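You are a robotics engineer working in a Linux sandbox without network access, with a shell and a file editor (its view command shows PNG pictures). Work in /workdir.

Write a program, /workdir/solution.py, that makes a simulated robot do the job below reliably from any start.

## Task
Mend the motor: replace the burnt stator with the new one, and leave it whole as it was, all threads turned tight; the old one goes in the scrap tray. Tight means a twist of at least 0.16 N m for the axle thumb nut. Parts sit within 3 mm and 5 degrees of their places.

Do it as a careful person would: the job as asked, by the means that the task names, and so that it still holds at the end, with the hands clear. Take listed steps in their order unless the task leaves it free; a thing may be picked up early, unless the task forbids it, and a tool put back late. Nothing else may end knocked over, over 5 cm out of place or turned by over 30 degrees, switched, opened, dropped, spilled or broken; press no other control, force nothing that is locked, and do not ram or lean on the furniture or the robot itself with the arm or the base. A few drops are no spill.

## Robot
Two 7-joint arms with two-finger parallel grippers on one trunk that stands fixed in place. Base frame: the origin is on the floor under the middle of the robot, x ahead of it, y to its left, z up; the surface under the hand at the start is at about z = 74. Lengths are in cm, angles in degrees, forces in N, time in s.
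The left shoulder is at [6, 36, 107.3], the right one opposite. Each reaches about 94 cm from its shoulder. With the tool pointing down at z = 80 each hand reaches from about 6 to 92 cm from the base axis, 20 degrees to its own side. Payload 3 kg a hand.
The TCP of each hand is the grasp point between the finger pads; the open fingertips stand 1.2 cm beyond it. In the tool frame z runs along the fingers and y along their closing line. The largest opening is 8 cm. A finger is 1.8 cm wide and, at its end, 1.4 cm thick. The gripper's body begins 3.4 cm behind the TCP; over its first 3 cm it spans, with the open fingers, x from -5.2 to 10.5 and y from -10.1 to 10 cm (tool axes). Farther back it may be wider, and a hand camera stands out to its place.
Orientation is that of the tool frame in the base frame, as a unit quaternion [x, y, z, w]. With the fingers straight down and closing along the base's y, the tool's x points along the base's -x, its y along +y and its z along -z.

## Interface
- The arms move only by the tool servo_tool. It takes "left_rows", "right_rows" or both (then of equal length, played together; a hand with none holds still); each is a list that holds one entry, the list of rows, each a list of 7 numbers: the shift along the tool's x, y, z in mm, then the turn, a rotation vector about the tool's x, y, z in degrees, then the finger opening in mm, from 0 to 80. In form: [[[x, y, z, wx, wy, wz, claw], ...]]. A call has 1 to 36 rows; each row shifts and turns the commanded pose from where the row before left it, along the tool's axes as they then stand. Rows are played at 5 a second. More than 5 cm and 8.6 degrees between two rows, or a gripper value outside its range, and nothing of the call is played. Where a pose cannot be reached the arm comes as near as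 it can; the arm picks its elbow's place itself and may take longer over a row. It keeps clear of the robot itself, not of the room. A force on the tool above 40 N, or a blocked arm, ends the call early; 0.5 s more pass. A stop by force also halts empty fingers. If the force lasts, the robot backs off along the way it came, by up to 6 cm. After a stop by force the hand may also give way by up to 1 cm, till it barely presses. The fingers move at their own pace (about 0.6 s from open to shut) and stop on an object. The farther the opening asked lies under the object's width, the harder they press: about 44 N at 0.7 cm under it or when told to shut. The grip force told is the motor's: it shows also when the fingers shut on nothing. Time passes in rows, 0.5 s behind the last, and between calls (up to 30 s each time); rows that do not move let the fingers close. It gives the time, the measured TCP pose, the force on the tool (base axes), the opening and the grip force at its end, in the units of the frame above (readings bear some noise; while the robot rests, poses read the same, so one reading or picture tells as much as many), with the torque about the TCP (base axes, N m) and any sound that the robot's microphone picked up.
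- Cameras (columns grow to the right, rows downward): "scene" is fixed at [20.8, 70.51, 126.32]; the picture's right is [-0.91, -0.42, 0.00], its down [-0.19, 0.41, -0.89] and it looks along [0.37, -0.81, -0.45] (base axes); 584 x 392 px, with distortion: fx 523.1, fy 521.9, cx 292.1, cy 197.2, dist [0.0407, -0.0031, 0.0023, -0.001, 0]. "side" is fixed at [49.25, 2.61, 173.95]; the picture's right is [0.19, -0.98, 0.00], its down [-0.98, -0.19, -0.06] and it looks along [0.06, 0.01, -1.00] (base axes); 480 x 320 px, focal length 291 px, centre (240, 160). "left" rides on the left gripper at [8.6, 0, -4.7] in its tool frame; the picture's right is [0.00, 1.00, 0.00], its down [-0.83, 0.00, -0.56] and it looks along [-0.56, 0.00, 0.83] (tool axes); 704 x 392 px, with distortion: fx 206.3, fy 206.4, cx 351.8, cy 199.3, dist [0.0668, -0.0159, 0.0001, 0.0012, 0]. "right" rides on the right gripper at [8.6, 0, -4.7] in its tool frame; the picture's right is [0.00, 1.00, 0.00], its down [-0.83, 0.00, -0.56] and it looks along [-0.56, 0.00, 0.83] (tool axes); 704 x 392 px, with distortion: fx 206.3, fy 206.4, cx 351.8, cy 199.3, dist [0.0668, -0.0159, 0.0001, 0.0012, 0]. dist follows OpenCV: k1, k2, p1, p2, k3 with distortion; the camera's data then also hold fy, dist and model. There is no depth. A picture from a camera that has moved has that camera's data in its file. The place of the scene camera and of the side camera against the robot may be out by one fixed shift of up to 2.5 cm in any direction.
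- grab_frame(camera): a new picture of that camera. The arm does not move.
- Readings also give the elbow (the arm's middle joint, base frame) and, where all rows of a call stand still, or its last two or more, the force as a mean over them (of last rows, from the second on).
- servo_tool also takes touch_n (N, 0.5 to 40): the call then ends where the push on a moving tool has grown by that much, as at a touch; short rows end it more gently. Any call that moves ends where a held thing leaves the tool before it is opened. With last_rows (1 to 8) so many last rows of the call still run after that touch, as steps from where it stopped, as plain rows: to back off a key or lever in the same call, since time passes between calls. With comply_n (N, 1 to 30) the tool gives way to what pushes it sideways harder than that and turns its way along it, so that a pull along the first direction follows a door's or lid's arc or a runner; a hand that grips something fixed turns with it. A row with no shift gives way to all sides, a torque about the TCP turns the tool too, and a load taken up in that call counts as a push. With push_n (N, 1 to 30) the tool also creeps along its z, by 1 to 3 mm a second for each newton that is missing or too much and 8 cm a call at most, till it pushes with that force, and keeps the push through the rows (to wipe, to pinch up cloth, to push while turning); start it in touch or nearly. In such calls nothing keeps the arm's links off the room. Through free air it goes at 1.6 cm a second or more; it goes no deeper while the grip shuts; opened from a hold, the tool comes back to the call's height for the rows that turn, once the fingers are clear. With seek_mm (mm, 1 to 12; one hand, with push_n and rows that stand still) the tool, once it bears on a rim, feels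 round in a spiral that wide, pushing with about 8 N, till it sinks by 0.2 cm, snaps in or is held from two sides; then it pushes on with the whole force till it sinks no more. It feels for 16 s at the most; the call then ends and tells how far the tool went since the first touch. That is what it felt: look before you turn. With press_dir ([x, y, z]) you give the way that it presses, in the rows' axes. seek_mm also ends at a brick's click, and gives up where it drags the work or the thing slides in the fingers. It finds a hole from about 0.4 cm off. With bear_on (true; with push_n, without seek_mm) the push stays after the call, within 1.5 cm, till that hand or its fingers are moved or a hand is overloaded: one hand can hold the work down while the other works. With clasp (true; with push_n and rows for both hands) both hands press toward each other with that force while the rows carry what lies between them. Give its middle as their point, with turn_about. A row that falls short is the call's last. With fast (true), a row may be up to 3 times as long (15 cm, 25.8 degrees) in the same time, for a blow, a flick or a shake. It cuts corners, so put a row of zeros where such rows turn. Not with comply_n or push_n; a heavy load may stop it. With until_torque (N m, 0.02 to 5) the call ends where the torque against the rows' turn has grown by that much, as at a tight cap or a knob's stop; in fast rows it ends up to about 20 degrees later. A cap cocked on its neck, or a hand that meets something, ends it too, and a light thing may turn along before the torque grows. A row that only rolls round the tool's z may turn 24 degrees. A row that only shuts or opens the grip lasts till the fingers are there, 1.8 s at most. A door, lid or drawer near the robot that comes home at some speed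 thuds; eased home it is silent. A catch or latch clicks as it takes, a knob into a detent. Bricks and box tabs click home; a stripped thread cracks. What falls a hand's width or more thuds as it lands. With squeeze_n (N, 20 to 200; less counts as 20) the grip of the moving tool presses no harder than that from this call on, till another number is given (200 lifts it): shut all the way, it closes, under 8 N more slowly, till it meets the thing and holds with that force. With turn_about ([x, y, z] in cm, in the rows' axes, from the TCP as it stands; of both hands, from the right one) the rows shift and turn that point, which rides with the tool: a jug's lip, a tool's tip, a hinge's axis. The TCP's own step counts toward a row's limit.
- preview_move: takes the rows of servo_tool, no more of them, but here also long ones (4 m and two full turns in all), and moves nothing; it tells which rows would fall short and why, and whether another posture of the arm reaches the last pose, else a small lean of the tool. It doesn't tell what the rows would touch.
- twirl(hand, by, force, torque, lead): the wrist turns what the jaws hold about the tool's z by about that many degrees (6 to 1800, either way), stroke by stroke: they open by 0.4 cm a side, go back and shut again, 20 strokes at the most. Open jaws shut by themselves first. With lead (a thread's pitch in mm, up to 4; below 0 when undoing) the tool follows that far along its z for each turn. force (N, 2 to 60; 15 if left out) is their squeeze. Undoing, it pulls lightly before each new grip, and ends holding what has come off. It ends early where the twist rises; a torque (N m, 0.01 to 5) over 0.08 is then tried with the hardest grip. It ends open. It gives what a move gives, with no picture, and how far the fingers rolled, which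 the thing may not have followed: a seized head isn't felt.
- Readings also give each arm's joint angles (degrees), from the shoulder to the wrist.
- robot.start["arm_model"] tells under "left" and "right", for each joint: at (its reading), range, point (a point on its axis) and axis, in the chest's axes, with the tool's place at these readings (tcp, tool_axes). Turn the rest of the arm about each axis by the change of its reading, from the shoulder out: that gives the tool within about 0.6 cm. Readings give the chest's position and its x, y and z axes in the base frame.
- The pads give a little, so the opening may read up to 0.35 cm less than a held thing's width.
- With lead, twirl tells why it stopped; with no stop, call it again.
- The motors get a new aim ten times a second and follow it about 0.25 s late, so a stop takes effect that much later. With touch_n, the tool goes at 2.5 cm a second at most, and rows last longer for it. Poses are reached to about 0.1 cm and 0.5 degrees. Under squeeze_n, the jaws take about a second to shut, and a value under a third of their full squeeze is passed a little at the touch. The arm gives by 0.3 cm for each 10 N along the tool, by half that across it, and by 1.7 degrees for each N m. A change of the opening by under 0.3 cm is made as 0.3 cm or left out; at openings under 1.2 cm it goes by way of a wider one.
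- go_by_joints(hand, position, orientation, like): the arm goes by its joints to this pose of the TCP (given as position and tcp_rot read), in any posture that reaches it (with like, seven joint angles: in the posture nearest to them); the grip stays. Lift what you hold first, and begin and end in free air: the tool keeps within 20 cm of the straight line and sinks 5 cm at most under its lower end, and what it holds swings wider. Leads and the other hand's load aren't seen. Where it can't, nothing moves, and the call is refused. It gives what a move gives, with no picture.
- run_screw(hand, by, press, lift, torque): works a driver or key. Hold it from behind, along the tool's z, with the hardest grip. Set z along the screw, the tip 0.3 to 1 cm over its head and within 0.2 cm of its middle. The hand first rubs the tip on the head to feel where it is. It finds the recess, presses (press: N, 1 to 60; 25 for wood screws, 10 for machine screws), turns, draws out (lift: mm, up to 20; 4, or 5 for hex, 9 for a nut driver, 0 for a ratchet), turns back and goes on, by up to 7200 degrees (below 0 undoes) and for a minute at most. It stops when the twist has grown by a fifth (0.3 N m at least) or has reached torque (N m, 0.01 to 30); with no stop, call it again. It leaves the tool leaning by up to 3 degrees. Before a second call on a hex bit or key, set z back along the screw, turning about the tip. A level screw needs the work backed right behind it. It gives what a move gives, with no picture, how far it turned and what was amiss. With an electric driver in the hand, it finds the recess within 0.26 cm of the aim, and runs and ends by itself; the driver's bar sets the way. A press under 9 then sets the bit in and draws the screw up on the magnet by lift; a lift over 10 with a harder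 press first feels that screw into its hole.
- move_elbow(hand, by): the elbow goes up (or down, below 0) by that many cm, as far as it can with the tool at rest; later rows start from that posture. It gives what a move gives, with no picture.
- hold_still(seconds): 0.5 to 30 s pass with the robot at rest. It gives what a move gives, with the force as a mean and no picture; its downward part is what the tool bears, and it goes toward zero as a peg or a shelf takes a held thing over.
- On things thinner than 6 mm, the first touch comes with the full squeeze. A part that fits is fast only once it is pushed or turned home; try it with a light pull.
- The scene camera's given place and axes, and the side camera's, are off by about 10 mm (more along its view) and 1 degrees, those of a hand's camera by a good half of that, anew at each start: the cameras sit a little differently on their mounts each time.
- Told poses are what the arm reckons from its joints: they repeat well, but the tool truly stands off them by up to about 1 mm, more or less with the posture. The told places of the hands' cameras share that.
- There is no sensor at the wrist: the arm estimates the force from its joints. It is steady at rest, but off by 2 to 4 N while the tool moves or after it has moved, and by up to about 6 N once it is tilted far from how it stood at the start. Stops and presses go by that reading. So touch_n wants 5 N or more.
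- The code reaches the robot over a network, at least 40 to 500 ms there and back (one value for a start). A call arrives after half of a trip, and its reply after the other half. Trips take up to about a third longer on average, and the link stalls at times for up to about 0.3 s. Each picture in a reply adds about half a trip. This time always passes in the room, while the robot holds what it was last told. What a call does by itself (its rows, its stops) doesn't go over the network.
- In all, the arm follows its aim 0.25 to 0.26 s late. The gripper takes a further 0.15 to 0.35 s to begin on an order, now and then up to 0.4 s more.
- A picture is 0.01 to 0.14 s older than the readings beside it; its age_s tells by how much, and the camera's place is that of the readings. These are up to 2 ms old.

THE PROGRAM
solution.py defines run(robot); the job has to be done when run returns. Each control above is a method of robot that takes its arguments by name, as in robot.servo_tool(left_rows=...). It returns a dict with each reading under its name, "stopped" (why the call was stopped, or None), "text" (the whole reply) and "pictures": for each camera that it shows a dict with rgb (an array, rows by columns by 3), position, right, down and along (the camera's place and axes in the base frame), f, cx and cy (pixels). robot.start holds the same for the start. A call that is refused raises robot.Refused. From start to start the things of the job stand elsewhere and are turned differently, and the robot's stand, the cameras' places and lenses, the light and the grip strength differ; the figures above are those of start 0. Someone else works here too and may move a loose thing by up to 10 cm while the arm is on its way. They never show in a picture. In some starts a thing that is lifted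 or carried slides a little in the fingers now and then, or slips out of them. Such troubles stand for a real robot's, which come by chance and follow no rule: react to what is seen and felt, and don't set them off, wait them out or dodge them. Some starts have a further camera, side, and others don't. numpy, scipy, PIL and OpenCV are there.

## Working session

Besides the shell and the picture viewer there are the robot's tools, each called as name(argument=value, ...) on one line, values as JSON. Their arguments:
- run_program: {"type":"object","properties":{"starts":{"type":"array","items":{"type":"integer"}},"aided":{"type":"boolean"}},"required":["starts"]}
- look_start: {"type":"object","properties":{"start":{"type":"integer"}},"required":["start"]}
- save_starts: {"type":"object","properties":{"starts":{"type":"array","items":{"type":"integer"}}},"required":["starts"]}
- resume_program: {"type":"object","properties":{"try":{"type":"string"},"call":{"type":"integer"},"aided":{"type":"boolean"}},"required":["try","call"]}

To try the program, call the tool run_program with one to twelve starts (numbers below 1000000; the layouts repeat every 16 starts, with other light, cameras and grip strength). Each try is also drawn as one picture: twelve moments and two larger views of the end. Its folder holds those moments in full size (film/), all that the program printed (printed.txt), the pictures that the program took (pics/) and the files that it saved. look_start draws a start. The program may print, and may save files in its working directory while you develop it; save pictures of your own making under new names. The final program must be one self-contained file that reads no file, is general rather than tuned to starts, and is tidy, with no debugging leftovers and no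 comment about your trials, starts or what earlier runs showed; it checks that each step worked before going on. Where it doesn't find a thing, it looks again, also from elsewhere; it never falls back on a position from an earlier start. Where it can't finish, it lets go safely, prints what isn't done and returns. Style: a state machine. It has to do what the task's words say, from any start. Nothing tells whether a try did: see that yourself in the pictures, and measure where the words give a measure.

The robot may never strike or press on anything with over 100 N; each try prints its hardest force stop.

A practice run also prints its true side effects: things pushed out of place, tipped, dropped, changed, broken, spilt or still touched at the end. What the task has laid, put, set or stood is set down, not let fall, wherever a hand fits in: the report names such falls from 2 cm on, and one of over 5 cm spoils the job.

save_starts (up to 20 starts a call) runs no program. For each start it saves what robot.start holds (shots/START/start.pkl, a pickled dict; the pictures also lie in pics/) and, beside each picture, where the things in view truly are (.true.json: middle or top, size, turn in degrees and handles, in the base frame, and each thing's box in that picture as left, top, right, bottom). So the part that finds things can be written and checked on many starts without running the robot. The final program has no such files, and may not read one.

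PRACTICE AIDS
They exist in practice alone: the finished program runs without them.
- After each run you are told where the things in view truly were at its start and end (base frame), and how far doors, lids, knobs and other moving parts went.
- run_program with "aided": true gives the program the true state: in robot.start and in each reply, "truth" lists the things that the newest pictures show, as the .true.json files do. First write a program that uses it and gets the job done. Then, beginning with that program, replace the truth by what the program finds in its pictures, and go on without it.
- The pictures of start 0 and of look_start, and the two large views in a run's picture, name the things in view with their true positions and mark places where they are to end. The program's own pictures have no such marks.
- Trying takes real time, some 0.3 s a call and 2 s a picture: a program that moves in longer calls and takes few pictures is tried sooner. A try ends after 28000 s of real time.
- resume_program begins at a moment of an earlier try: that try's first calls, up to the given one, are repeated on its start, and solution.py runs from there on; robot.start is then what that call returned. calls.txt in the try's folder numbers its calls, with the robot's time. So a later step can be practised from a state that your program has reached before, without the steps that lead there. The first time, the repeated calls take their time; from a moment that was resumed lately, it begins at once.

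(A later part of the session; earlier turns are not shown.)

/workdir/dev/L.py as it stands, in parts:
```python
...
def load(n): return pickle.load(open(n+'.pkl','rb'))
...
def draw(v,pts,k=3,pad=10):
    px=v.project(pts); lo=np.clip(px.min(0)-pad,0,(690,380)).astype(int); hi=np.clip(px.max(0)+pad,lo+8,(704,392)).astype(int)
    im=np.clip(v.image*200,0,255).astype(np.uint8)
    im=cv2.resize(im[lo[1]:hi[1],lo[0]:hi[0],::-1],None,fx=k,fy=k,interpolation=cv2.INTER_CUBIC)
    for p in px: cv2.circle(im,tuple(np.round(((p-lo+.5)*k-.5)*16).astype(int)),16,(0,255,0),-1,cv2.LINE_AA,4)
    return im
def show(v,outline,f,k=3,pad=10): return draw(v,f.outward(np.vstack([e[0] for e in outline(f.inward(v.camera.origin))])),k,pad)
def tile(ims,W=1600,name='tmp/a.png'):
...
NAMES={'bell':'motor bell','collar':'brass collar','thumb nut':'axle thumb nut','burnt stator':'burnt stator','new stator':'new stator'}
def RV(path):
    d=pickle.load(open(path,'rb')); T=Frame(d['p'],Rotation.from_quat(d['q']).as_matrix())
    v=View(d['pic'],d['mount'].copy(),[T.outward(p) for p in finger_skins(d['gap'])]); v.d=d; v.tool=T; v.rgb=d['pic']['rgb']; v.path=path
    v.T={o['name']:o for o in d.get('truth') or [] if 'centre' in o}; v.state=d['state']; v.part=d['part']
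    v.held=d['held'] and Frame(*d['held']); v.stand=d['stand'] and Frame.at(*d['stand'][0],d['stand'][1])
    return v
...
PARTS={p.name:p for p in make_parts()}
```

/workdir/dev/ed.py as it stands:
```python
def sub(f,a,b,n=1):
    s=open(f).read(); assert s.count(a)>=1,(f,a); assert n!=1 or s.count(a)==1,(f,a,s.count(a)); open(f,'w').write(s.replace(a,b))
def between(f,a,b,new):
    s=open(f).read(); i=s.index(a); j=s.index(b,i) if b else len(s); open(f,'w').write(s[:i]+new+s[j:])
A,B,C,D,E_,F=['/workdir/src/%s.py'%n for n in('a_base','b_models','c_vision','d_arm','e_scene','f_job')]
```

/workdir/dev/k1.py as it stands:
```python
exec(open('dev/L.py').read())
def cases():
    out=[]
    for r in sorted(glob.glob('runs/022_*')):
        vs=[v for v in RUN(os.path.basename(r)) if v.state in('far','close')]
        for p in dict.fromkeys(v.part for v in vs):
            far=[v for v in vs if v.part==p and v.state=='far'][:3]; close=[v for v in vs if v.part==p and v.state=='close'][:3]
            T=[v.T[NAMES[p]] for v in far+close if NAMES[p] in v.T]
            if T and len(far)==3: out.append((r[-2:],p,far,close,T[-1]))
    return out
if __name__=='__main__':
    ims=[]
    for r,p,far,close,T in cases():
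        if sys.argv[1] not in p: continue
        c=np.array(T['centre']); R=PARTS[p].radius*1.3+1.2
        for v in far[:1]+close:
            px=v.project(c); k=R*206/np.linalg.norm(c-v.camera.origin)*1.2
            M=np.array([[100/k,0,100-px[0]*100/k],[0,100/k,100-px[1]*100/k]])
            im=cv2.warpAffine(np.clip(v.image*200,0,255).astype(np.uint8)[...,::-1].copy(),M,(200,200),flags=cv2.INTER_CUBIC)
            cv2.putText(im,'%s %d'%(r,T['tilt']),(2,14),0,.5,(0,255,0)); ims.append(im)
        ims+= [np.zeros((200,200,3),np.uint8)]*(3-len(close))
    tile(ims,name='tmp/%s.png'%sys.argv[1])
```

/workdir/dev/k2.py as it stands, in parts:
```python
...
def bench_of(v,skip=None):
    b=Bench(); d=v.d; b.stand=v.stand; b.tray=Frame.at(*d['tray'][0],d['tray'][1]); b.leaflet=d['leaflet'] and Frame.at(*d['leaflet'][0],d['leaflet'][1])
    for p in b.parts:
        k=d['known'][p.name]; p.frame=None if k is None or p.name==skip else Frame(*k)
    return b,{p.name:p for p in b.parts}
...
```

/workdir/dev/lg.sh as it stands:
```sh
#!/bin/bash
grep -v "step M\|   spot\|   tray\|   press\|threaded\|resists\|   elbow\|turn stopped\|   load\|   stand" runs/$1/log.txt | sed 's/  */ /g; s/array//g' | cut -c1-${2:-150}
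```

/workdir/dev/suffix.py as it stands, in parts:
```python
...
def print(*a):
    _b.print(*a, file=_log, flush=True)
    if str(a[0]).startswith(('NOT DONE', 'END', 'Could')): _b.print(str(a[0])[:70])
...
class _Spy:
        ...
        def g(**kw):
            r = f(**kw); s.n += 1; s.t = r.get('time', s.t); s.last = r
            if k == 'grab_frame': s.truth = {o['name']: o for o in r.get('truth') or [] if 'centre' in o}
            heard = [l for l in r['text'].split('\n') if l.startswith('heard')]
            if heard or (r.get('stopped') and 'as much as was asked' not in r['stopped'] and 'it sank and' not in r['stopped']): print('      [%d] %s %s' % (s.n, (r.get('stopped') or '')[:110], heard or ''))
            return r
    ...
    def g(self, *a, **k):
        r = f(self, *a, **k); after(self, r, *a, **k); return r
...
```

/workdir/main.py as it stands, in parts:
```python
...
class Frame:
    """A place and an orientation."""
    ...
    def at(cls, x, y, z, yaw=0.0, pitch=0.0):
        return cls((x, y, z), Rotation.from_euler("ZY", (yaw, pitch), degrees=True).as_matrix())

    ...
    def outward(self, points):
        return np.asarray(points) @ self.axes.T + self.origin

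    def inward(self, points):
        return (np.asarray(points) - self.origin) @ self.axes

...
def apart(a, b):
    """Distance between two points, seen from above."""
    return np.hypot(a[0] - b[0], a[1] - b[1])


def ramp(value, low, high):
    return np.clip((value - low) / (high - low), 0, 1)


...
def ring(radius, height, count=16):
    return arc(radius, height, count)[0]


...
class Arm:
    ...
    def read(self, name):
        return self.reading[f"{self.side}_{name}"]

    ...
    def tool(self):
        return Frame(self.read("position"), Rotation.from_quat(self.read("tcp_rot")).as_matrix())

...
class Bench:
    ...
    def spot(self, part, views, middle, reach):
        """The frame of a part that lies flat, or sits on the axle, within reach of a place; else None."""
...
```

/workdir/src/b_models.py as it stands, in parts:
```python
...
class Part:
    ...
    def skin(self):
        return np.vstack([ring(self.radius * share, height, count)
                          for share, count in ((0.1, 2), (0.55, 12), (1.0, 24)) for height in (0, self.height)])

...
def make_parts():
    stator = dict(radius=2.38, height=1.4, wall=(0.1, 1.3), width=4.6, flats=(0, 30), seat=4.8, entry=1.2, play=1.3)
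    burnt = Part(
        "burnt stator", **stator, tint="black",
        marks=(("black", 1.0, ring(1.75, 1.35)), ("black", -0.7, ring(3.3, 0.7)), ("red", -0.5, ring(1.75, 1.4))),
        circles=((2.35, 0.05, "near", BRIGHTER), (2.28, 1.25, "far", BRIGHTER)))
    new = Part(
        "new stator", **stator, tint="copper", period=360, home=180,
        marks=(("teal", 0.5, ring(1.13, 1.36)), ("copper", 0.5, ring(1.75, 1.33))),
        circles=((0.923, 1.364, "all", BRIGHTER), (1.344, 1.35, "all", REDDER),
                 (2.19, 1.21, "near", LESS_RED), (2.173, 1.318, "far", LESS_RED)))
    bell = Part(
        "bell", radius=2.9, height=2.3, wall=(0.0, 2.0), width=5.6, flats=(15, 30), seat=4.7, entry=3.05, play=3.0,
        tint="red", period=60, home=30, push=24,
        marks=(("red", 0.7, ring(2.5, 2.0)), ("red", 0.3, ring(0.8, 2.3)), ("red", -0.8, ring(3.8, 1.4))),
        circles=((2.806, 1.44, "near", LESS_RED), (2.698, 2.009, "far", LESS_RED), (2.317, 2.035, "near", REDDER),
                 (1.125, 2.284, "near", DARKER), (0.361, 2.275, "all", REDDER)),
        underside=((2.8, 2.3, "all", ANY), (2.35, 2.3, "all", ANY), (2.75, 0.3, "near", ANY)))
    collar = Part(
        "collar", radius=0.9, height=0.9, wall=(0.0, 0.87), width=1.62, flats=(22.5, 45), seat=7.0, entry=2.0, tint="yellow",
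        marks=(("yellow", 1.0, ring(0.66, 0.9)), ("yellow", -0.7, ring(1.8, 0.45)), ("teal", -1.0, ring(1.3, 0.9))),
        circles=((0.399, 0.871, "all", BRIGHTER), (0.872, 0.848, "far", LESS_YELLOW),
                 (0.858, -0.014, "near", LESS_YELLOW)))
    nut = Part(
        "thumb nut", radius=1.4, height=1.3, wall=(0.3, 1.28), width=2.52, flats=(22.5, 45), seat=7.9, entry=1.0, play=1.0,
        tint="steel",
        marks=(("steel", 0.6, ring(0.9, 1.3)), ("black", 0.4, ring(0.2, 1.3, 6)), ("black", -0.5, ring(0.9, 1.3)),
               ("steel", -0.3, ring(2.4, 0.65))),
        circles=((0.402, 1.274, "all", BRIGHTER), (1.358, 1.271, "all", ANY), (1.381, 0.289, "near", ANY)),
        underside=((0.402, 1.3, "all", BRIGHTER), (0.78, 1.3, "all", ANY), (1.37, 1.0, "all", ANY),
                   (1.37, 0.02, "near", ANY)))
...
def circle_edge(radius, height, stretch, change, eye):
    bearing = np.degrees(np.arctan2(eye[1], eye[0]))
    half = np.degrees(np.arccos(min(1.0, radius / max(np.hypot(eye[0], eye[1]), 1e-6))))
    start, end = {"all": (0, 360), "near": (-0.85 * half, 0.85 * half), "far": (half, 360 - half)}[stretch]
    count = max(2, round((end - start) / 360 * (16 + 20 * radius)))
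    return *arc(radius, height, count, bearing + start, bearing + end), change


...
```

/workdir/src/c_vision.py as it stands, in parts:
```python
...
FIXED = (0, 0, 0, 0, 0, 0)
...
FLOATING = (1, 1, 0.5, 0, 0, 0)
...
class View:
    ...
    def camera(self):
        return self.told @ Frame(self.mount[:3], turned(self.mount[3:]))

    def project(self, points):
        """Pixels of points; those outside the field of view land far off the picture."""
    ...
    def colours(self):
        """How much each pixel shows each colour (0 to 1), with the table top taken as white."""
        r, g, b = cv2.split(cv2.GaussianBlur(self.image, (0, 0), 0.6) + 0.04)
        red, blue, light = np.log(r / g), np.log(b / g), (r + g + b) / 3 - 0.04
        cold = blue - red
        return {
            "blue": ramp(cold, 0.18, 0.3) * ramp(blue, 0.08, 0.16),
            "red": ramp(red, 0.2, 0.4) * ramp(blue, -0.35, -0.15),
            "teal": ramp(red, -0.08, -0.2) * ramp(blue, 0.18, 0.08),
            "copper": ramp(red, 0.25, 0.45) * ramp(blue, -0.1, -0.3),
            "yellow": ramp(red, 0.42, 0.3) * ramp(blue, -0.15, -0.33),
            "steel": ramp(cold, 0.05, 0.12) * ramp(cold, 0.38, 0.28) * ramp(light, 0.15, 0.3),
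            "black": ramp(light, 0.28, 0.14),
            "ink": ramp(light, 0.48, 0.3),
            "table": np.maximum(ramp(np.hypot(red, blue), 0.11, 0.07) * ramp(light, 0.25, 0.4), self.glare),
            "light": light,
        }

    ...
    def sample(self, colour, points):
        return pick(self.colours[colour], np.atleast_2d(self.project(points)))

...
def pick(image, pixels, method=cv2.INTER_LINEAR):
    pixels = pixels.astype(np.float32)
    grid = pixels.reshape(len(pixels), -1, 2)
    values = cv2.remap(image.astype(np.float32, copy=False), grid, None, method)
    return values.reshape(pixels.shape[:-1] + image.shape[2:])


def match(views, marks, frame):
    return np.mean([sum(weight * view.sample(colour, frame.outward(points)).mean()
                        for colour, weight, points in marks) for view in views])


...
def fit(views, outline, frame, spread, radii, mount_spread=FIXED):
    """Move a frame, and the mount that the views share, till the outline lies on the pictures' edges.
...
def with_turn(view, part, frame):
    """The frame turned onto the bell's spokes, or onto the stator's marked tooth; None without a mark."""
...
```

```bash
cd /workdir; cat > dev/m1.py <<'E'
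exec(open('dev/L.py').read())
ims=[]
for n in (246,267,288,309):
    v=RV('runs/023_start23/v%03d.pkl'%n); part=PARTS['collar']; g=v.tool@v.held
    f,sh=fit([v],part.outline,g,FLOATING,(7,4,2.5,1.5))
    print(n,g.origin,f.origin,sh,[(c,round(float(v.sample(c,f.outward(p)).mean()),2)) for c,w,p in part.marks],match([v],part.marks,f))
    ims.append(show(v,part.outline,f,4,30))
tile(ims)
E
OMP_NUM_THREADS=1 python3 dev/m1.py
```

```text
246 [75.48 -0.96 84.28] [75.42 -0.89 84.24] 0.8 [('yellow', 0.3), ('yellow', 0.01), ('teal', 0.0)] 0.29974484
267 [75.38 -0.96 84.27] [75.36 -0.82 84.26] 0.8 [('yellow', 0.27), ('yellow', 0.03), ('teal', 0.0)] 0.25167352
288 [75.43 -1.05 84.23] [75.42 -0.9  84.21] 0.7818181818181819 [('yellow', 0.28), ('yellow', 0.02), ('teal', 0.0)] 0.26342645
309 [75.39 -1.05 84.34] [75.45 -1.06 84.34] 1.0 [('yellow', 0.99), ('yellow', 0.0), ('teal', 0.0)] 0.9882203
```

View /workdir/tmp/a.png

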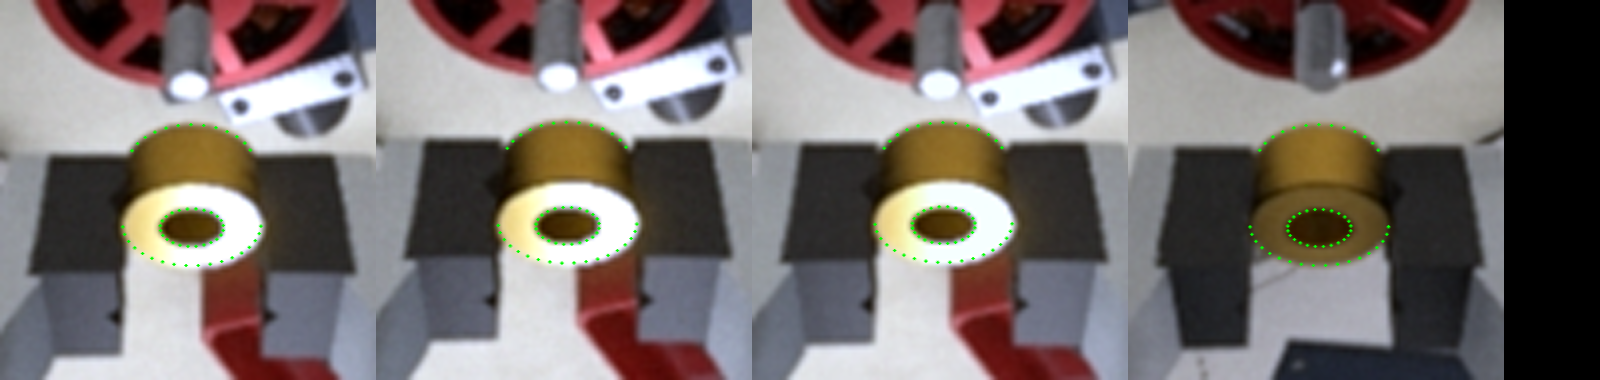

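```bash
cd /workdir; ls runs | awk -F_ '{print $1}' | uniq -c | tail -12; cat > dev/m2.py <<'E'
exec(open('dev/L.py').read())
from multiprocessing import Pool
cv2.setNumThreads(1)
def one(f):
    d=pickle.load(open(f,'rb'))
    if not d.get('truth') or d['state'] in('survey','measure'): return []
    v=RV(f); out=[]
    for p,part in PARTS.items():
        o=v.T.get(NAMES[p])
        if o is None or o['tilt']>3: continue
        fr=Frame.at(*o['centre'][:2],o['foot_top_z'][0],0)
        loc=v.tool.inward(fr.origin)
        if np.hypot(*loc[:2])>5 or loc[2]>18 or (p!=d['part']): continue
        g,sh=fit([v],part.outline,fr,FLOATING,(7,4,2.5,1.5))
        top=g.outward(part.marks[0][2])
        gl=pick(v.glare.astype(np.float32),v.project(top)[None]).mean()
        out.append((p,match([v],part.marks,g),sh,gl,float(v.sample('light',top).mean()),float(v.glare[20:235,120:584].mean()),f,g.origin,d['state']))
    return out
if __name__=='__main__':
    fs=[f for f in glob.glob('runs/0[12]*/v*.pkl') if int(f.split('/v')[-1][:-4])<600 and f[5:8] in('016','017','018','022','023')]
    print(len(fs))
    R=[x for r in Pool(2).map(one,fs,20) for x in r]; pickle.dump(R,open('tmp/glare.pkl','wb'))
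    for p in PARTS:
        r=sorted([x for x in R if x[0]==p],key=lambda x:x[1]); print(p,len(r),np.percentile([x[1] for x in r],(1,5,25,50)))
        for x in r[:9]: print('   col %.2f sh %.2f glare %.2f light %.2f tableglare %.2f'%x[1:6],x[6][5:],x[8])
E
OMP_NUM_THREADS=1 timeout 550 python3 dev/m2.py
```

```text
      1 012
      1 013
      1 014
      1 015
      1 016
      1 017
     12 018
      1 019
      1 020
      1 021
     12 022
      6 023
1498
burnt stator 95 [0.41 0.43 0.56 0.66]
   col 0.40 sh 0.67 glare 0.00 light 0.10 tableglare 0.00 018_start11/v159.pkl scrap
   col 0.41 sh 0.72 glare 0.00 light 0.10 tableglare 0.00 018_start11/v157.pkl scrap
   col 0.43 sh 0.84 glare 0.00 light 0.16 tableglare 0.00 018_start9/v129.pkl scrap
   col 0.43 sh 0.69 glare 0.00 light 0.14 tableglare 0.00 018_start6/v153.pkl scrap
   col 0.43 sh 0.78 glare 0.00 light 0.08 tableglare 0.00 018_start32/v140.pkl scrap
   col 0.44 sh 0.79 glare 0.00 light 0.07 tableglare 0.00 018_start32/v146.pkl scrap
   col 0.44 sh 0.57 glare 0.00 light 0.08 tableglare 0.00 018_start42/v128.pkl scrap
   col 0.45 sh 0.79 glare 0.00 light 0.11 tableglare 0.00 018_start32/v144.pkl scrap
   col 0.46 sh 0.69 glare 0.00 light 0.11 tableglare 0.00 018_start32/v142.pkl scrap
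new stator 101 [0.85 0.86 0.9  0.93]
   col 0.85 sh 0.86 glare 0.00 light 0.44 tableglare 0.00 018_start32/v173.pkl fit_on
   col 0.85 sh 0.92 glare 0.00 light 0.74 tableglare 0.00 018_start6/v191.pkl pick
   col 0.85 sh 0.88 glare 0.00 light 0.42 tableglare 0.00 023_start16/v312.pkl fit_on
   col 0.85 sh 0.85 glare 0.00 light 0.47 tableglare 0.00 018_start53/v176.pkl fit_on
   col 0.85 sh 0.86 glare 0.00 light 0.41 tableglare 0.00 018_start1/v166.pkl fit_on
   col 0.86 sh 0.86 glare 0.00 light 0.42 tableglare 0.00 018_start15/v209.pkl fit_on
   col 0.86 sh 0.86 glare 0.00 light 0.36 tableglare 0.00 018_start11/v188.pkl fit_on
   col 0.86 sh 0.87 glare 0.00 light 0.36 tableglare 0.00 023_start30/v207.pkl fit_on
   col 0.87 sh 0.91 glare 0.00 light 0.52 tableglare 0.00 022_start36/v192.pkl close
bell 85 [0.49 0.65 0.8  0.91]
   col 0.46 sh 0.54 glare 0.00 light 0.26 tableglare 0.00 018_start1/v178.pkl fit_on
   col 0.50 sh 0.62 glare 0.00 light 0.39 tableglare 0.00 018_start1/v173.pkl pick
   col 0.61 sh 0.73 glare 0.00 light 0.19 tableglare 0.00 018_start1/v113.pkl park
   col 0.65 sh 0.79 glare 0.00 light 0.45 tableglare 0.00 018_start42/v204.pkl fit_on
   col 0.65 sh 0.71 glare 0.00 light 0.20 tableglare 0.00 018_start1/v169.pkl pick
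   col 0.68 sh 0.70 glare 0.00 light 0.23 tableglare 0.00 018_start1/v186.pkl fit_on
   col 0.70 sh 0.90 glare 0.00 light 0.46 tableglare 0.00 018_start42/v199.pkl pick
   col 0.73 sh 0.82 glare 0.00 light 0.31 tableglare 0.00 018_start9/v189.pkl fit_on
   col 0.75 sh 0.91 glare 0.00 light 0.37 tableglare 0.00 023_start16/v323.pkl fit_on
collar 146 [0.08 0.12 0.71 1.  ]
   col 0.07 sh 1.00 glare 0.00 light 0.14 tableglare 0.00 018_start28/v286.pkl pick
   col 0.08 sh 1.00 glare 0.00 light 0.13 tableglare 0.00 018_start28/v280.pkl pick
   col 0.08 sh 1.00 glare 0.00 light 0.14 tableglare 0.00 018_start28/v328.pkl pick
   col 0.09 sh 1.00 glare 0.00 light 0.14 tableglare 0.00 018_start28/v298.pkl pick
   col 0.10 sh 1.00 glare 0.00 light 0.13 tableglare 0.00 018_start28/v274.pkl pick
   col 0.11 sh 1.00 glare 0.00 light 0.14 tableglare 0.00 018_start28/v346.pkl pick
   col 0.11 sh 1.00 glare 0.00 light 0.14 tableglare 0.00 018_start28/v262.pkl pick
   col 0.12 sh 1.00 glare 0.00 light 0.14 tableglare 0.00 018_start28/v364.pkl pick
   col 0.13 sh 1.00 glare 0.00 light 0.14 tableglare 0.00 018_start28/v334.pkl pick
thumb nut 87 [0.59 0.65 0.81 0.95]
   col 0.54 sh 0.87 glare 0.00 light 0.44 tableglare 0.00 018_start11/v235.pkl pick
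   col 0.60 sh 0.90 glare 0.00 light 0.72 tableglare 0.00 022_start17/v088.pkl far
   col 0.60 sh 0.95 glare 0.00 light 0.65 tableglare 0.00 022_start23/v091.pkl far
   col 0.62 sh 0.88 glare 0.00 light 0.52 tableglare 0.00 023_start16/v147.pkl find
   col 0.64 sh 0.93 glare 0.00 light 0.64 tableglare 0.00 022_start17/v084.pkl far
   col 0.69 sh 0.95 glare 0.00 light 0.92 tableglare 0.00 022_start23/v089.pkl far
   col 0.70 sh 0.96 glare 0.00 light 1.11 tableglare 0.00 023_start23/v379.pkl screw_down
   col 0.75 sh 0.99 glare 0.00 light 1.22 tableglare 0.00 018_start6/v298.pkl screw_down
   col 0.76 sh 0.98 glare 0.00 light 0.87 tableglare 0.00 018_start15/v346.pkl screw_down
```

```bash
cd /workdir; cat > dev/m3.py <<'E'
exec(open('dev/L.py').read())
R=pickle.load(open('tmp/glare.pkl','rb')); ims=[]; seen={}
for p,k in (('collar',14),('bell',3),('burnt stator',3)):
  n=0
  for x in sorted([x for x in R if x[0]==p],key=lambda x:x[1]):
    key=(p,x[6].split('/')[1],x[8]); 
    if key in seen: continue
    seen[key]=1; n+=1
    if n>k: break
    v=RV(x[6]); part=PARTS[p]; f=Frame.at(*x[7])
    px=v.project(f.outward(part.marks[0][2])); raw=pick(v.rgb.astype(np.float32),px[None])[0].mean(0); nm=pick(v.image,px[None])[0].mean(0)
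    side=v.project(f.outward(circle_edge(part.radius,part.height/2,'near',0,f.inward(v.camera.origin))[0])); sm=pick(v.image,side[None])[0].mean(0)
    print(p,x[6][5:],x[8],'col %.2f'%x[1],[round(float(v.sample(c,f.outward(q)).mean()),2) for c,w,q in part.marks],raw,nm,'side',sm)
    ims.append(cv2.resize(draw(v,f.outward(part.skin()[:2]),4,int(22*part.radius**.7)),(200,200)))
tile(ims)
E
OMP_NUM_THREADS=1 python3 dev/m3.py
```

```text
collar 018_start28/v286.pkl pick col 0.07 [0.07, 0.0, 0.0] [47.32 24.33  7.22] [0.24 0.13 0.04] side [0.38 0.3  0.13]
collar 018_start13/v214.pkl fit_on col 0.18 [0.18, 0.0, 0.0] [241.98 236.94 177.16] [1.31 1.29 1.1 ] side [0.55 0.42 0.18]
collar 023_start23/v267.pkl fit_on col 0.25 [0.27, 0.04, 0.0] [220.44 207.1  176.67] [1.34 1.35 1.35] side [0.46 0.34 0.11]
collar 018_start15/v254.pkl fit_on col 0.55 [0.59, 0.06, 0.0] [78.43 58.45 30.65] [0.39 0.3  0.17] side [0.28 0.03 0.02]
collar 018_start53/v204.pkl pick col 0.58 [0.58, 0.0, 0.0] [248.18 233.45 171.3 ] [1.3  1.24 0.98] side [0.44 0.34 0.15]
collar 023_start16/v354.pkl fit_on col 0.64 [0.68, 0.06, 0.0] [74.74 61.13 35.14] [0.4  0.33 0.21] side [0.29 0.03 0.02]
collar 018_start53/v228.pkl fit_on col 0.70 [0.78, 0.11, 0.0] [96.47 79.47 45.75] [0.52 0.43 0.27] side [0.26 0.05 0.02]
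collar 018_start3/v198.pkl fit_on col 0.72 [0.79, 0.1, 0.0] [85.6  70.99 40.03] [0.4  0.33 0.2 ] side [0.19 0.05 0.01]
collar 018_start11/v228.pkl fit_on col 0.73 [0.77, 0.06, 0.0] [63.12 50.95 25.18] [0.31 0.26 0.14] side [0.2  0.04 0.01]
collar 018_start9/v215.pkl fit_on col 0.74 [0.78, 0.05, 0.0] [97.54 70.85 38.02] [0.48 0.4  0.26] side [0.25 0.05 0.01]
collar 023_start30/v303.pkl fit_on col 0.77 [0.82, 0.08, 0.0] [128.83 102.15  49.69] [0.65 0.55 0.31] side [0.23 0.05 0.02]
collar 018_start42/v233.pkl fit_on col 0.78 [0.78, 0.0, 0.0] [97.93 77.36 40.52] [0.48 0.4  0.24] side [0.26 0.07 0.02]
collar 018_start6/v236.pkl fit_on col 0.80 [0.82, 0.03, 0.0] [142.78 125.79  67.79] [0.88 0.75 0.45] side [0.28 0.06 0.03]
collar 018_start32/v211.pkl fit_on col 0.84 [0.84, 0.0, 0.0] [142.14 112.02  51.84] [0.81 0.68 0.39] side [0.23 0.05 0.02]
bell 018_start1/v178.pkl fit_on col 0.46 [0.84, 0.0, 0.15] [79.59 32.9  24.93] [0.43 0.19 0.17] side [0.27 0.26 0.25]
bell 018_start1/v173.pkl pick col 0.50 [0.85, 0.0, 0.12] [68.89 28.45 22.45] [0.63 0.28 0.26] side [0.19 0.18 0.17]
bell 018_start1/v113.pkl park col 0.61 [0.87, 0.0, 0.0] [62.9  12.31  8.95] [0.4  0.08 0.07] side [0.21 0.2  0.19]
burnt stator 018_start11/v159.pkl scrap col 0.40 [0.88, 0.67, 0.0] [19.23 18.36 14.23] [0.12 0.12 0.1 ] side [0.13 0.07 0.05]
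burnt stator 018_start9/v129.pkl scrap col 0.43 [0.87, 0.57, 0.07] [30.02 24.44 19.05] [0.17 0.16 0.16] side [0.2  0.11 0.08]
burnt stator 018_start6/v153.pkl scrap col 0.43 [0.87, 0.63, 0.0] [21.79 19.73 15.2 ] [0.16 0.15 0.14] side [0.15 0.08 0.06]
```

View /workdir/tmp/a.png

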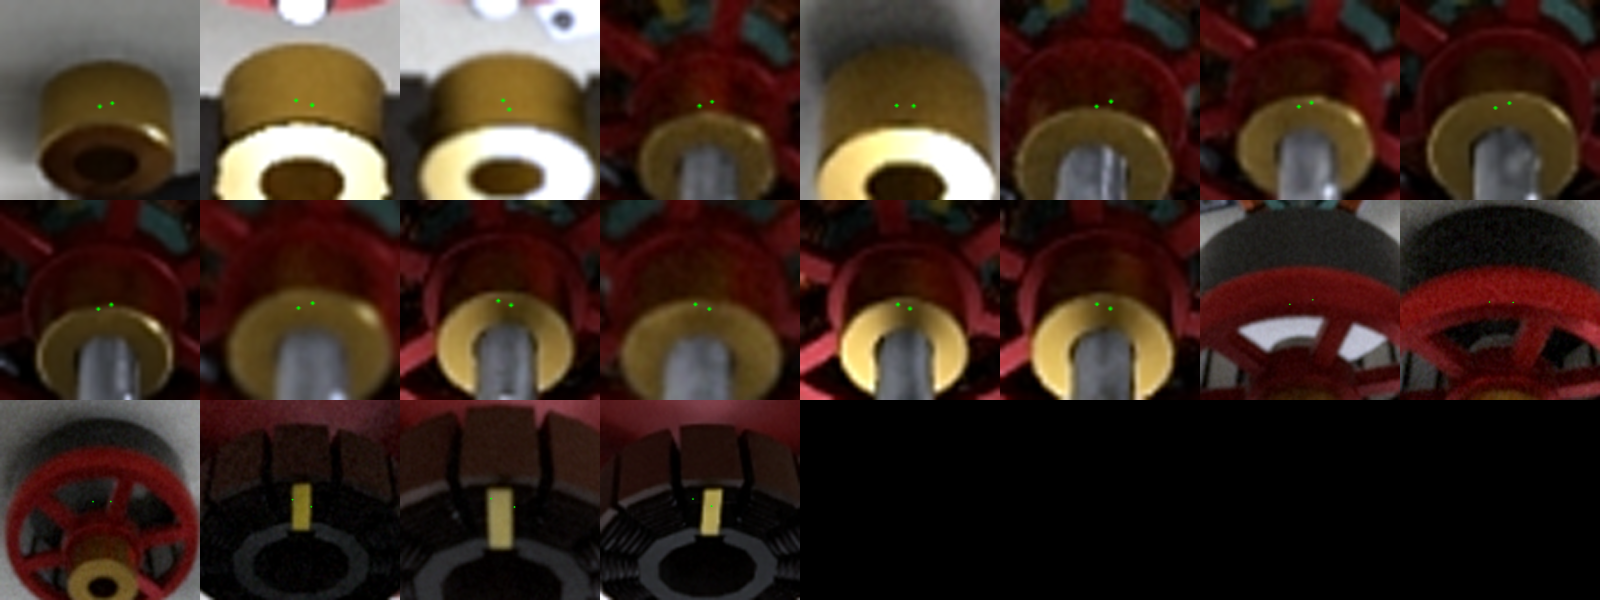

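```bash
cd /workdir; bash dev/lg.sh 018_start1 170 | sed -n 1,50p; cat dev/k2.py | head -30
```

```text
[0 t0] survey 
[4 t3] measure 
[21 t40] find new stator
[24 t44] unscrew thumb nut
[79 t150] park thumb nut
 parking [56.51 -0.05 75.43 0. 0.35] 4.52
 [82] stopped in row 7 (right hand): the held thing left the tool; the commanded pose is now the measured one 
Setback in 'park' (thumb nut): it slipped from the fingers
[82 t157] recover thumb nut
[83 t159] find thumb nut
[86 t162] pick collar
 grasp [ 70.52 -6.05 82.46 -22.5 0. ] 3.62 right
 [93] stopped in row 7 (right hand): the held thing left the tool; the commanded pose is now the measured one 
Setback in 'pick' (collar): it slipped from the fingers
[93 t175] recover collar
[94 t176] find collar
[97 t179] pick bell
 grasp [ 70.52 -6.05 80.46 -15. 0. ] 7.6 right
 [106] ['heard: pop']
[106 t194] park bell
 parking [ 70.56 -26.05 75.72 0. -0.04] 7.6
[113 t207] pick burnt stator
 grasp [70.52 -6.05 80.26 0. 0. ] 6.6 left
[129 t246] scrap burnt stator
[132 t252] scrap burnt stator
[142 t268] pick new stator
 grasp [ 56.69 -10.96 75.46 21.02 0. ] 6.6 right
[155 t294] fit_on new stator
 seek [70.49 -6.03 80.27] under 4.83 ['ch: [-0.05, -0.02, 0.01]']
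[166 t313] pick bell
 grasp [ 70.57 -26.1 75.76 1.46 0. ] 7.6 right
[175 t328] fit_on bell
 [183] stopped in row 3 (right hand): it sank and bears again, or is held from two sides; the commanded pose is now t ['heard: snap']
 seek [70.54 -6.04 80.42] under 4.70 ['ch: [-0.1, -0.01, -2.85]']
[186 t344] pick collar
Setback in 'pick' (collar): no hand has room to take it
[186 t344] recover collar
[187 t346] find collar
[190 t349] pick thumb nut
 grasp [ 56.48 -0.08 75.46 -22.5 0. ] 4.52 right
[199 t363] fit_on thumb nut
 seek [70.54 -6.09 84.13] under 8.67 ['touch: [0.0, 0.0, -0.03]']
[204 t388] start_thread thumb nut
[208 t394] screw_down thumb nut
 [243] stopped in row 2 (right hand): the torque grew by the amount asked; the commanded pose is now the measured one 
[283 t528] inspect thumb nut
The motor is mended: new stator in, nut tight, burnt stator in the tray.
END calls 288 t 540 cpu 14
exec(open('dev/k1.py').read().split(chr(10)+"if __name__")[0])
def bench_of(v,skip=None):
    b=Bench(); d=v.d; b.stand=v.stand; b.tray=Frame.at(*d['tray'][0],d['tray'][1]); b.leaflet=d['leaflet'] and Frame.at(*d['leaflet'][0],d['leaflet'][1])
    for p in b.parts:
        k=d['known'][p.name]; p.frame=None if k is None or p.name==skip else Frame(*k)
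    return b,{p.name:p for p in b.parts}
if __name__=='__main__':
  ims=[]
  for r,p,far,close,T in cases():
    b,P=bench_of(far[0],p); part=P[p]; c=np.array(T['centre']); out=[]
    for vs,mid,reach in ((far[:1],far[0].tool.origin,22),(far[:2],far[0].tool.origin,22),(far,far[0].tool.origin,22),(close[:1],c,13),(close,c,3)):
        f=b.spot(part,vs,mid,reach) if vs else None
        out.append('   -   ' if f is None else '%4.1f/%.1f'%(apart(f.origin,c),f.origin[2]+part.height/2-c[2]))
    print(r,'%-12s'%p,'%3d'%T['tilt'],'h%.1f'%(c[2]-b.table),*out)
    if p=='thumb nut' and close:
      for v in close:
        px=v.project(c); k=3*206/np.linalg.norm(c-v.camera.origin)*1.2; M=np.array([[66/k,0,66-px[0]*66/k],[0,66/k,66-px[1]*66/k]])
        ims.append(cv2.warpAffine((np.dstack([v.colours['blue'],v.colours['steel'],v.colours['table']*.5])*255).astype(np.uint8),M,(133,133)))
  tile(ims)
```

```bash
cd /workdir; python3 - <<'E'
exec(open('dev/ed.py').read())
sub(C,'''            "steel":''','''            "brass": ramp(blue, -0.1, -0.28) * ramp(red + blue, 0.05, -0.1),
            "steel":''')
sub(B,'''seat=7.0, entry=2.0, tint="yellow",
        marks=(("yellow", 1.0, ring(0.66, 0.9)), ("yellow", -0.7, ring(1.8, 0.45)), ("teal", -1.0, ring(1.3, 0.9))),''','''seat=7.0, entry=2.0,
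        tint="brass",
        marks=(("brass", 0.7, ring(0.66, 0.9)), ("brass", 0.3, ring(0.66, 0.2)), ("brass", -0.7, ring(1.8, 0.45)),
               ("teal", -1.0, ring(1.3, 0.9))),''')
sub(B,'("black", -0.7, ring(3.3, 0.7))','("black", -0.5, ring(3.3, 0.7))')
E
cat > dev/m4.py <<'E'
exec(open('dev/k2.py').read().split(chr(10)+"if __name__")[0])
from multiprocessing import Pool
import random
cv2.setNumThreads(1)
def one(f):
    d=pickle.load(open(f,'rb'))
    if not d.get('truth') or d['state'] in('survey','measure') or not d.get('tray'): return []
    v=RV(f); out=[]
    if 'known' not in v.d: v.d['known']={p:None for p in PARTS}
    if 'leaflet' not in v.d: v.d['leaflet']=None
    b,P=bench_of(v)
    for p,part in P.items():
        if v.held is not None and p==v.part: continue
        part.frame=None; rec=[]
        def confirm(part,views,guess,spread):
            fr,sh=fit(views,part.outline,guess,spread,(7,4,2.5,1.5)); col=match(views,part.marks,fr)
            o=v.T.get(NAMES[p]); near=o is not None and apart(o['centre'],fr.origin)<part.radius+1
            pos=near and apart(o['centre'],fr.origin)<0.4 and o['tilt']<5 and abs(o['foot_top_z'][0]-fr.origin[2])<.45
            what=[k for k,o in v.T.items() if apart(o['centre'],fr.origin)<2.5]
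            if with_turn(v,part,fr) is not None: out.append((p,'pos' if pos else 'near' if near else 'neg',sh,col,f,fr.origin,what,spread is FIXED,apart(fr.origin,v.tool.origin)))
            return 0,None
        b.confirm=confirm
        b.spot(part,[v],v.tool.origin,13)
    return out
if __name__=='__main__':
    fs=[f for f in glob.glob('runs/0[12]*/v*.pkl') if int(f.split('/v')[-1][:-4])<400 and f[5:8] in('018','022','023')]
    random.seed(1); random.shuffle(fs); fs=fs[:700]
    R=[x for r in Pool(2).map(one,fs,10) for x in r]; pickle.dump(R,open('tmp/conf.pkl','wb'))
E
cat > dev/m5.py <<'E'
exec(open('dev/L.py').read())
R=pickle.load(open('tmp/conf.pkl','rb'))
for p in PARTS:
    pos=[x for x in R if x[0]==p and x[1]=='pos' and x[8]<6]; print(p,len(pos),'pos')
    for x in sorted(pos,key=lambda x:x[2]+x[3])[:5]: print('   + sh %.2f col %.2f'%x[2:4],x[4][5:],x[7])
    neg=[x for x in R if x[0]==p and x[1]=='neg' and x[3]>.3 and (x[2]>.35 or x[7])]; print('  ',len(neg),'neg')
    for x in sorted(neg,key=lambda x:-x[2]-x[3])[:9]: print('   - sh %.2f col %.2f'%x[2:4],x[4][5:],x[5],x[6],x[7])
E
time OMP_NUM_THREADS=1 timeout 570 python3 dev/m4.py; python3 dev/m5.py
```

```text
burnt stator 21 pos
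   + sh 0.26 col 0.21 023_start16/v186.pkl False
   + sh 0.22 col 0.25 023_start16/v120.pkl False
   + sh 0.24 col 0.27 023_start34/v236.pkl False
   + sh 0.31 col 0.32 023_start34/v299.pkl False
   + sh 0.31 col 0.53 022_start33/v109.pkl False
   146 neg
   - sh 1.00 col 0.58 022_start41/v139.pkl [ 58.47 -15.43  74.04] ['new stator'] False
   - sh 0.91 col 0.61 022_start17/v084.pkl [ 56.74 -10.85  74.01] ['new stator'] False
   - sh 1.00 col 0.49 022_start30/v090.pkl [ 68.27 -17.19  74.02] ['new stator'] False
   - sh 0.71 col 0.75 023_start19/v265.pkl [ 70.8  -28.06  73.97] ['new stator'] False
   - sh 0.86 col 0.59 023_start16/v297.pkl [ 49.59 -11.13  74.  ] ['new stator'] False
   - sh 0.95 col 0.49 023_start34/v103.pkl [ 61.56 -16.55  74.  ] ['new stator'] False
   - sh 0.98 col 0.45 023_start34/v225.pkl [ 61.58 -16.49  74.  ] ['new stator'] False
   - sh 0.88 col 0.55 022_start33/v081.pkl [ 56.77 -10.93  74.  ] ['new stator'] False
   - sh 0.90 col 0.52 022_start30/v086.pkl [ 68.34 -17.2   74.02] ['new stator'] False
new stator 47 pos
   + sh 0.23 col 0.19 023_start23/v246.pkl False
   + sh 0.31 col 0.12 023_start30/v395.pkl False
   + sh 0.26 col 0.18 023_start23/v379.pkl False
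   + sh 0.26 col 0.18 023_start23/v288.pkl False
   + sh 0.30 col 0.16 023_start23/v267.pkl False
   5 neg
   - sh 0.40 col 0.73 022_start23/v216.pkl [78.95 -0.09 74.64] [] False
   - sh 0.38 col 0.72 023_start16/v262.pkl [68.97 -2.19 74.7 ] [] False
   - sh 0.39 col 0.67 022_start23/v218.pkl [75.84  3.04 74.64] [] False
   - sh 0.38 col 0.57 022_start23/v218.pkl [75.19  3.28 74.64] [] False
   - sh 0.37 col 0.57 022_start23/v218.pkl [75.19  3.29 74.64] [] False
bell 118 pos
   + sh 0.50 col 0.50 023_start34/v092.pkl False
   + sh 0.48 col 0.54 022_start31/v095.pkl False
   + sh 0.51 col 0.53 023_start34/v103.pkl False
   + sh 0.52 col 0.54 022_start31/v088.pkl False
   + sh 0.53 col 0.56 023_start34/v124.pkl False
   1 neg
   - sh 0.35 col 0.64 023_start30/v128.pkl [74.05 11.   74.4 ] [] False
collar 110 pos
   + sh 0.00 col -0.01 023_start34/v025.pkl True
   + sh 0.00 col -0.00 023_start34/v023.pkl True
   + sh 0.00 col -0.00 023_start30/v026.pkl True
   + sh 0.00 col 0.00 022_start41/v024.pkl True
   + sh 0.00 col 0.00 023_start19/v025.pkl True
   145 neg
   - sh 0.64 col 0.95 023_start36/v243.pkl [73.43 -8.6  74.  ] [] False
   - sh 0.55 col 0.95 023_start36/v217.pkl [72.96 -8.54 74.  ] [] False
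   - sh 0.57 col 0.89 022_start34/v109.pkl [ 69.3  -21.62  74.71] [] False
   - sh 0.53 col 0.92 023_start36/v243.pkl [73.51 -8.64 74.  ] [] False
   - sh 0.51 col 0.93 023_start36/v245.pkl [67.24 -3.99 74.7 ] [] False
   - sh 0.51 col 0.93 023_start36/v245.pkl [67.2  -3.94 74.7 ] [] False
   - sh 0.51 col 0.90 022_start34/v107.pkl [ 69.15 -13.15  74.71] [] False
   - sh 0.41 col 0.93 022_start16/v111.pkl [68.6   0.47 74.69] [] False
   - sh 0.49 col 0.83 022_start34/v109.pkl [ 69.22 -21.16  74.71] [] False
thumb nut 39 pos
   + sh 0.87 col 0.62 023_start16/v147.pkl False
   + sh 0.89 col 0.60 022_start17/v088.pkl False
   + sh 0.92 col 0.60 022_start23/v091.pkl False
   + sh 0.92 col 0.61 022_start34/v024.pkl False
   + sh 0.93 col 0.64 022_start17/v084.pkl False
   323 neg
   - sh 0.48 col 0.95 023_start34/v117.pkl [ 68.87 -22.02  74.7 ] [] False
   - sh 0.66 col 0.75 022_start36/v133.pkl [61.98  1.91 73.98] ['new stator'] False
   - sh 0.54 col 0.80 022_start23/v148.pkl [75.62  5.21 74.64] [] False
   - sh 0.42 col 0.92 022_start31/v092.pkl [ 74.39 -16.07  74.78] [] False
   - sh 0.73 col 0.60 023_start36/v223.pkl [61.96  1.9  74.  ] ['new stator'] False
   - sh 0.70 col 0.62 023_start36/v122.pkl [61.96  1.93 74.  ] ['new stator'] False
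   - sh 0.70 col 0.60 023_start36/v166.pkl [61.93  1.93 74.  ] ['new stator'] False
   - sh 0.42 col 0.88 022_start31/v099.pkl [ 73.4  -16.41  74.78] [] False
   - sh 0.39 col 0.90 023_start34/v099.pkl [ 68.93 -22.3   74.7 ] [] False
real	0m45.307s
user	1m24.398s
sys	0m3.317s
```

```bash
cd /workdir; cat > dev/m6.py <<'E'
exec(open('dev/L.py').read())
R=pickle.load(open('tmp/conf.pkl','rb')); ims=[]
for p in PARTS:
    pos=[x for x in R if x[0]==p and x[1]=='pos' and x[8]<6 and x[3]>.35 and not x[7]]; print(p,len(pos),'pos sh',np.percentile([x[2] for x in pos],(0,5,25,50)),'col',np.percentile([x[3] for x in pos],(0,5,25,50)))
    far=[x for x in R if x[0]==p and x[1]=='pos' and x[8]>=6 and x[3]>.35 and not x[7]]; print('   far',len(far),'sh',np.percentile([x[2] for x in far],(0,5,25,50)),'col',np.percentile([x[3] for x in far],(0,5,25,50)))
    neg=[x for x in R if x[0]==p and x[1]=='neg' and x[3]>.3 and (x[2]>.35 or x[7]) and 'new stator' not in x[6]]; seen=set(); n=0
    for x in sorted(neg,key=lambda x:-x[2]):
        k=(x[4].split('/')[1],tuple(np.round(x[5][:2]/2)))
        if k in seen: continue
        seen.add(k); n+=1
        if n>8: break
        v=RV(x[4]); im=cv2.resize(show(v,PARTS[p].outline,Frame.at(*x[5]),4,14),(200,200)); ims.append(cv2.putText(im,'%s %.2f %.2f'%(p[:5],x[2],x[3]),(2,14),0,.5,(0,0,255),2))
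    print('   fixed negs',[(round(x[2],2),round(x[3],2)) for x in neg if x[7]][:8])
tile(ims)
E
OMP_NUM_THREADS=1 python3 dev/m6.py
```

```text
burnt stator 17 pos sh [0.31 0.39 0.48 0.69] col [0.53 0.63 0.72 0.75]
   far 9 sh [0.32 0.36 0.48 0.57] col [0.43 0.54 0.7  0.72]
   fixed negs []
new stator 34 pos sh [0.72 0.78 0.93 0.96] col [0.73 0.81 0.91 0.93]
   far 156 sh [0.71 0.92 0.95 0.97] col [0.5  0.78 0.91 0.93]
   fixed negs []
bell 118 pos sh [0.48 0.54 0.67 0.72] col [0.49 0.54 0.63 0.71]
   far 65 sh [0.55 0.64 0.68 0.73] col [0.48 0.54 0.65 0.69]
   fixed negs []
collar 28 pos sh [0.93 0.96 0.98 1.  ] col [1. 1. 1. 1.]
   far 29 sh [0.2  0.45 0.91 0.98] col [0.37 0.6  0.97 1.  ]
   fixed negs []
thumb nut 39 pos sh [0.75 0.8  0.89 0.94] col [0.6  0.61 0.71 0.8 ]
   far 32 sh [0.72 0.75 0.83 0.93] col [0.5  0.57 0.65 0.79]
   fixed negs []
```

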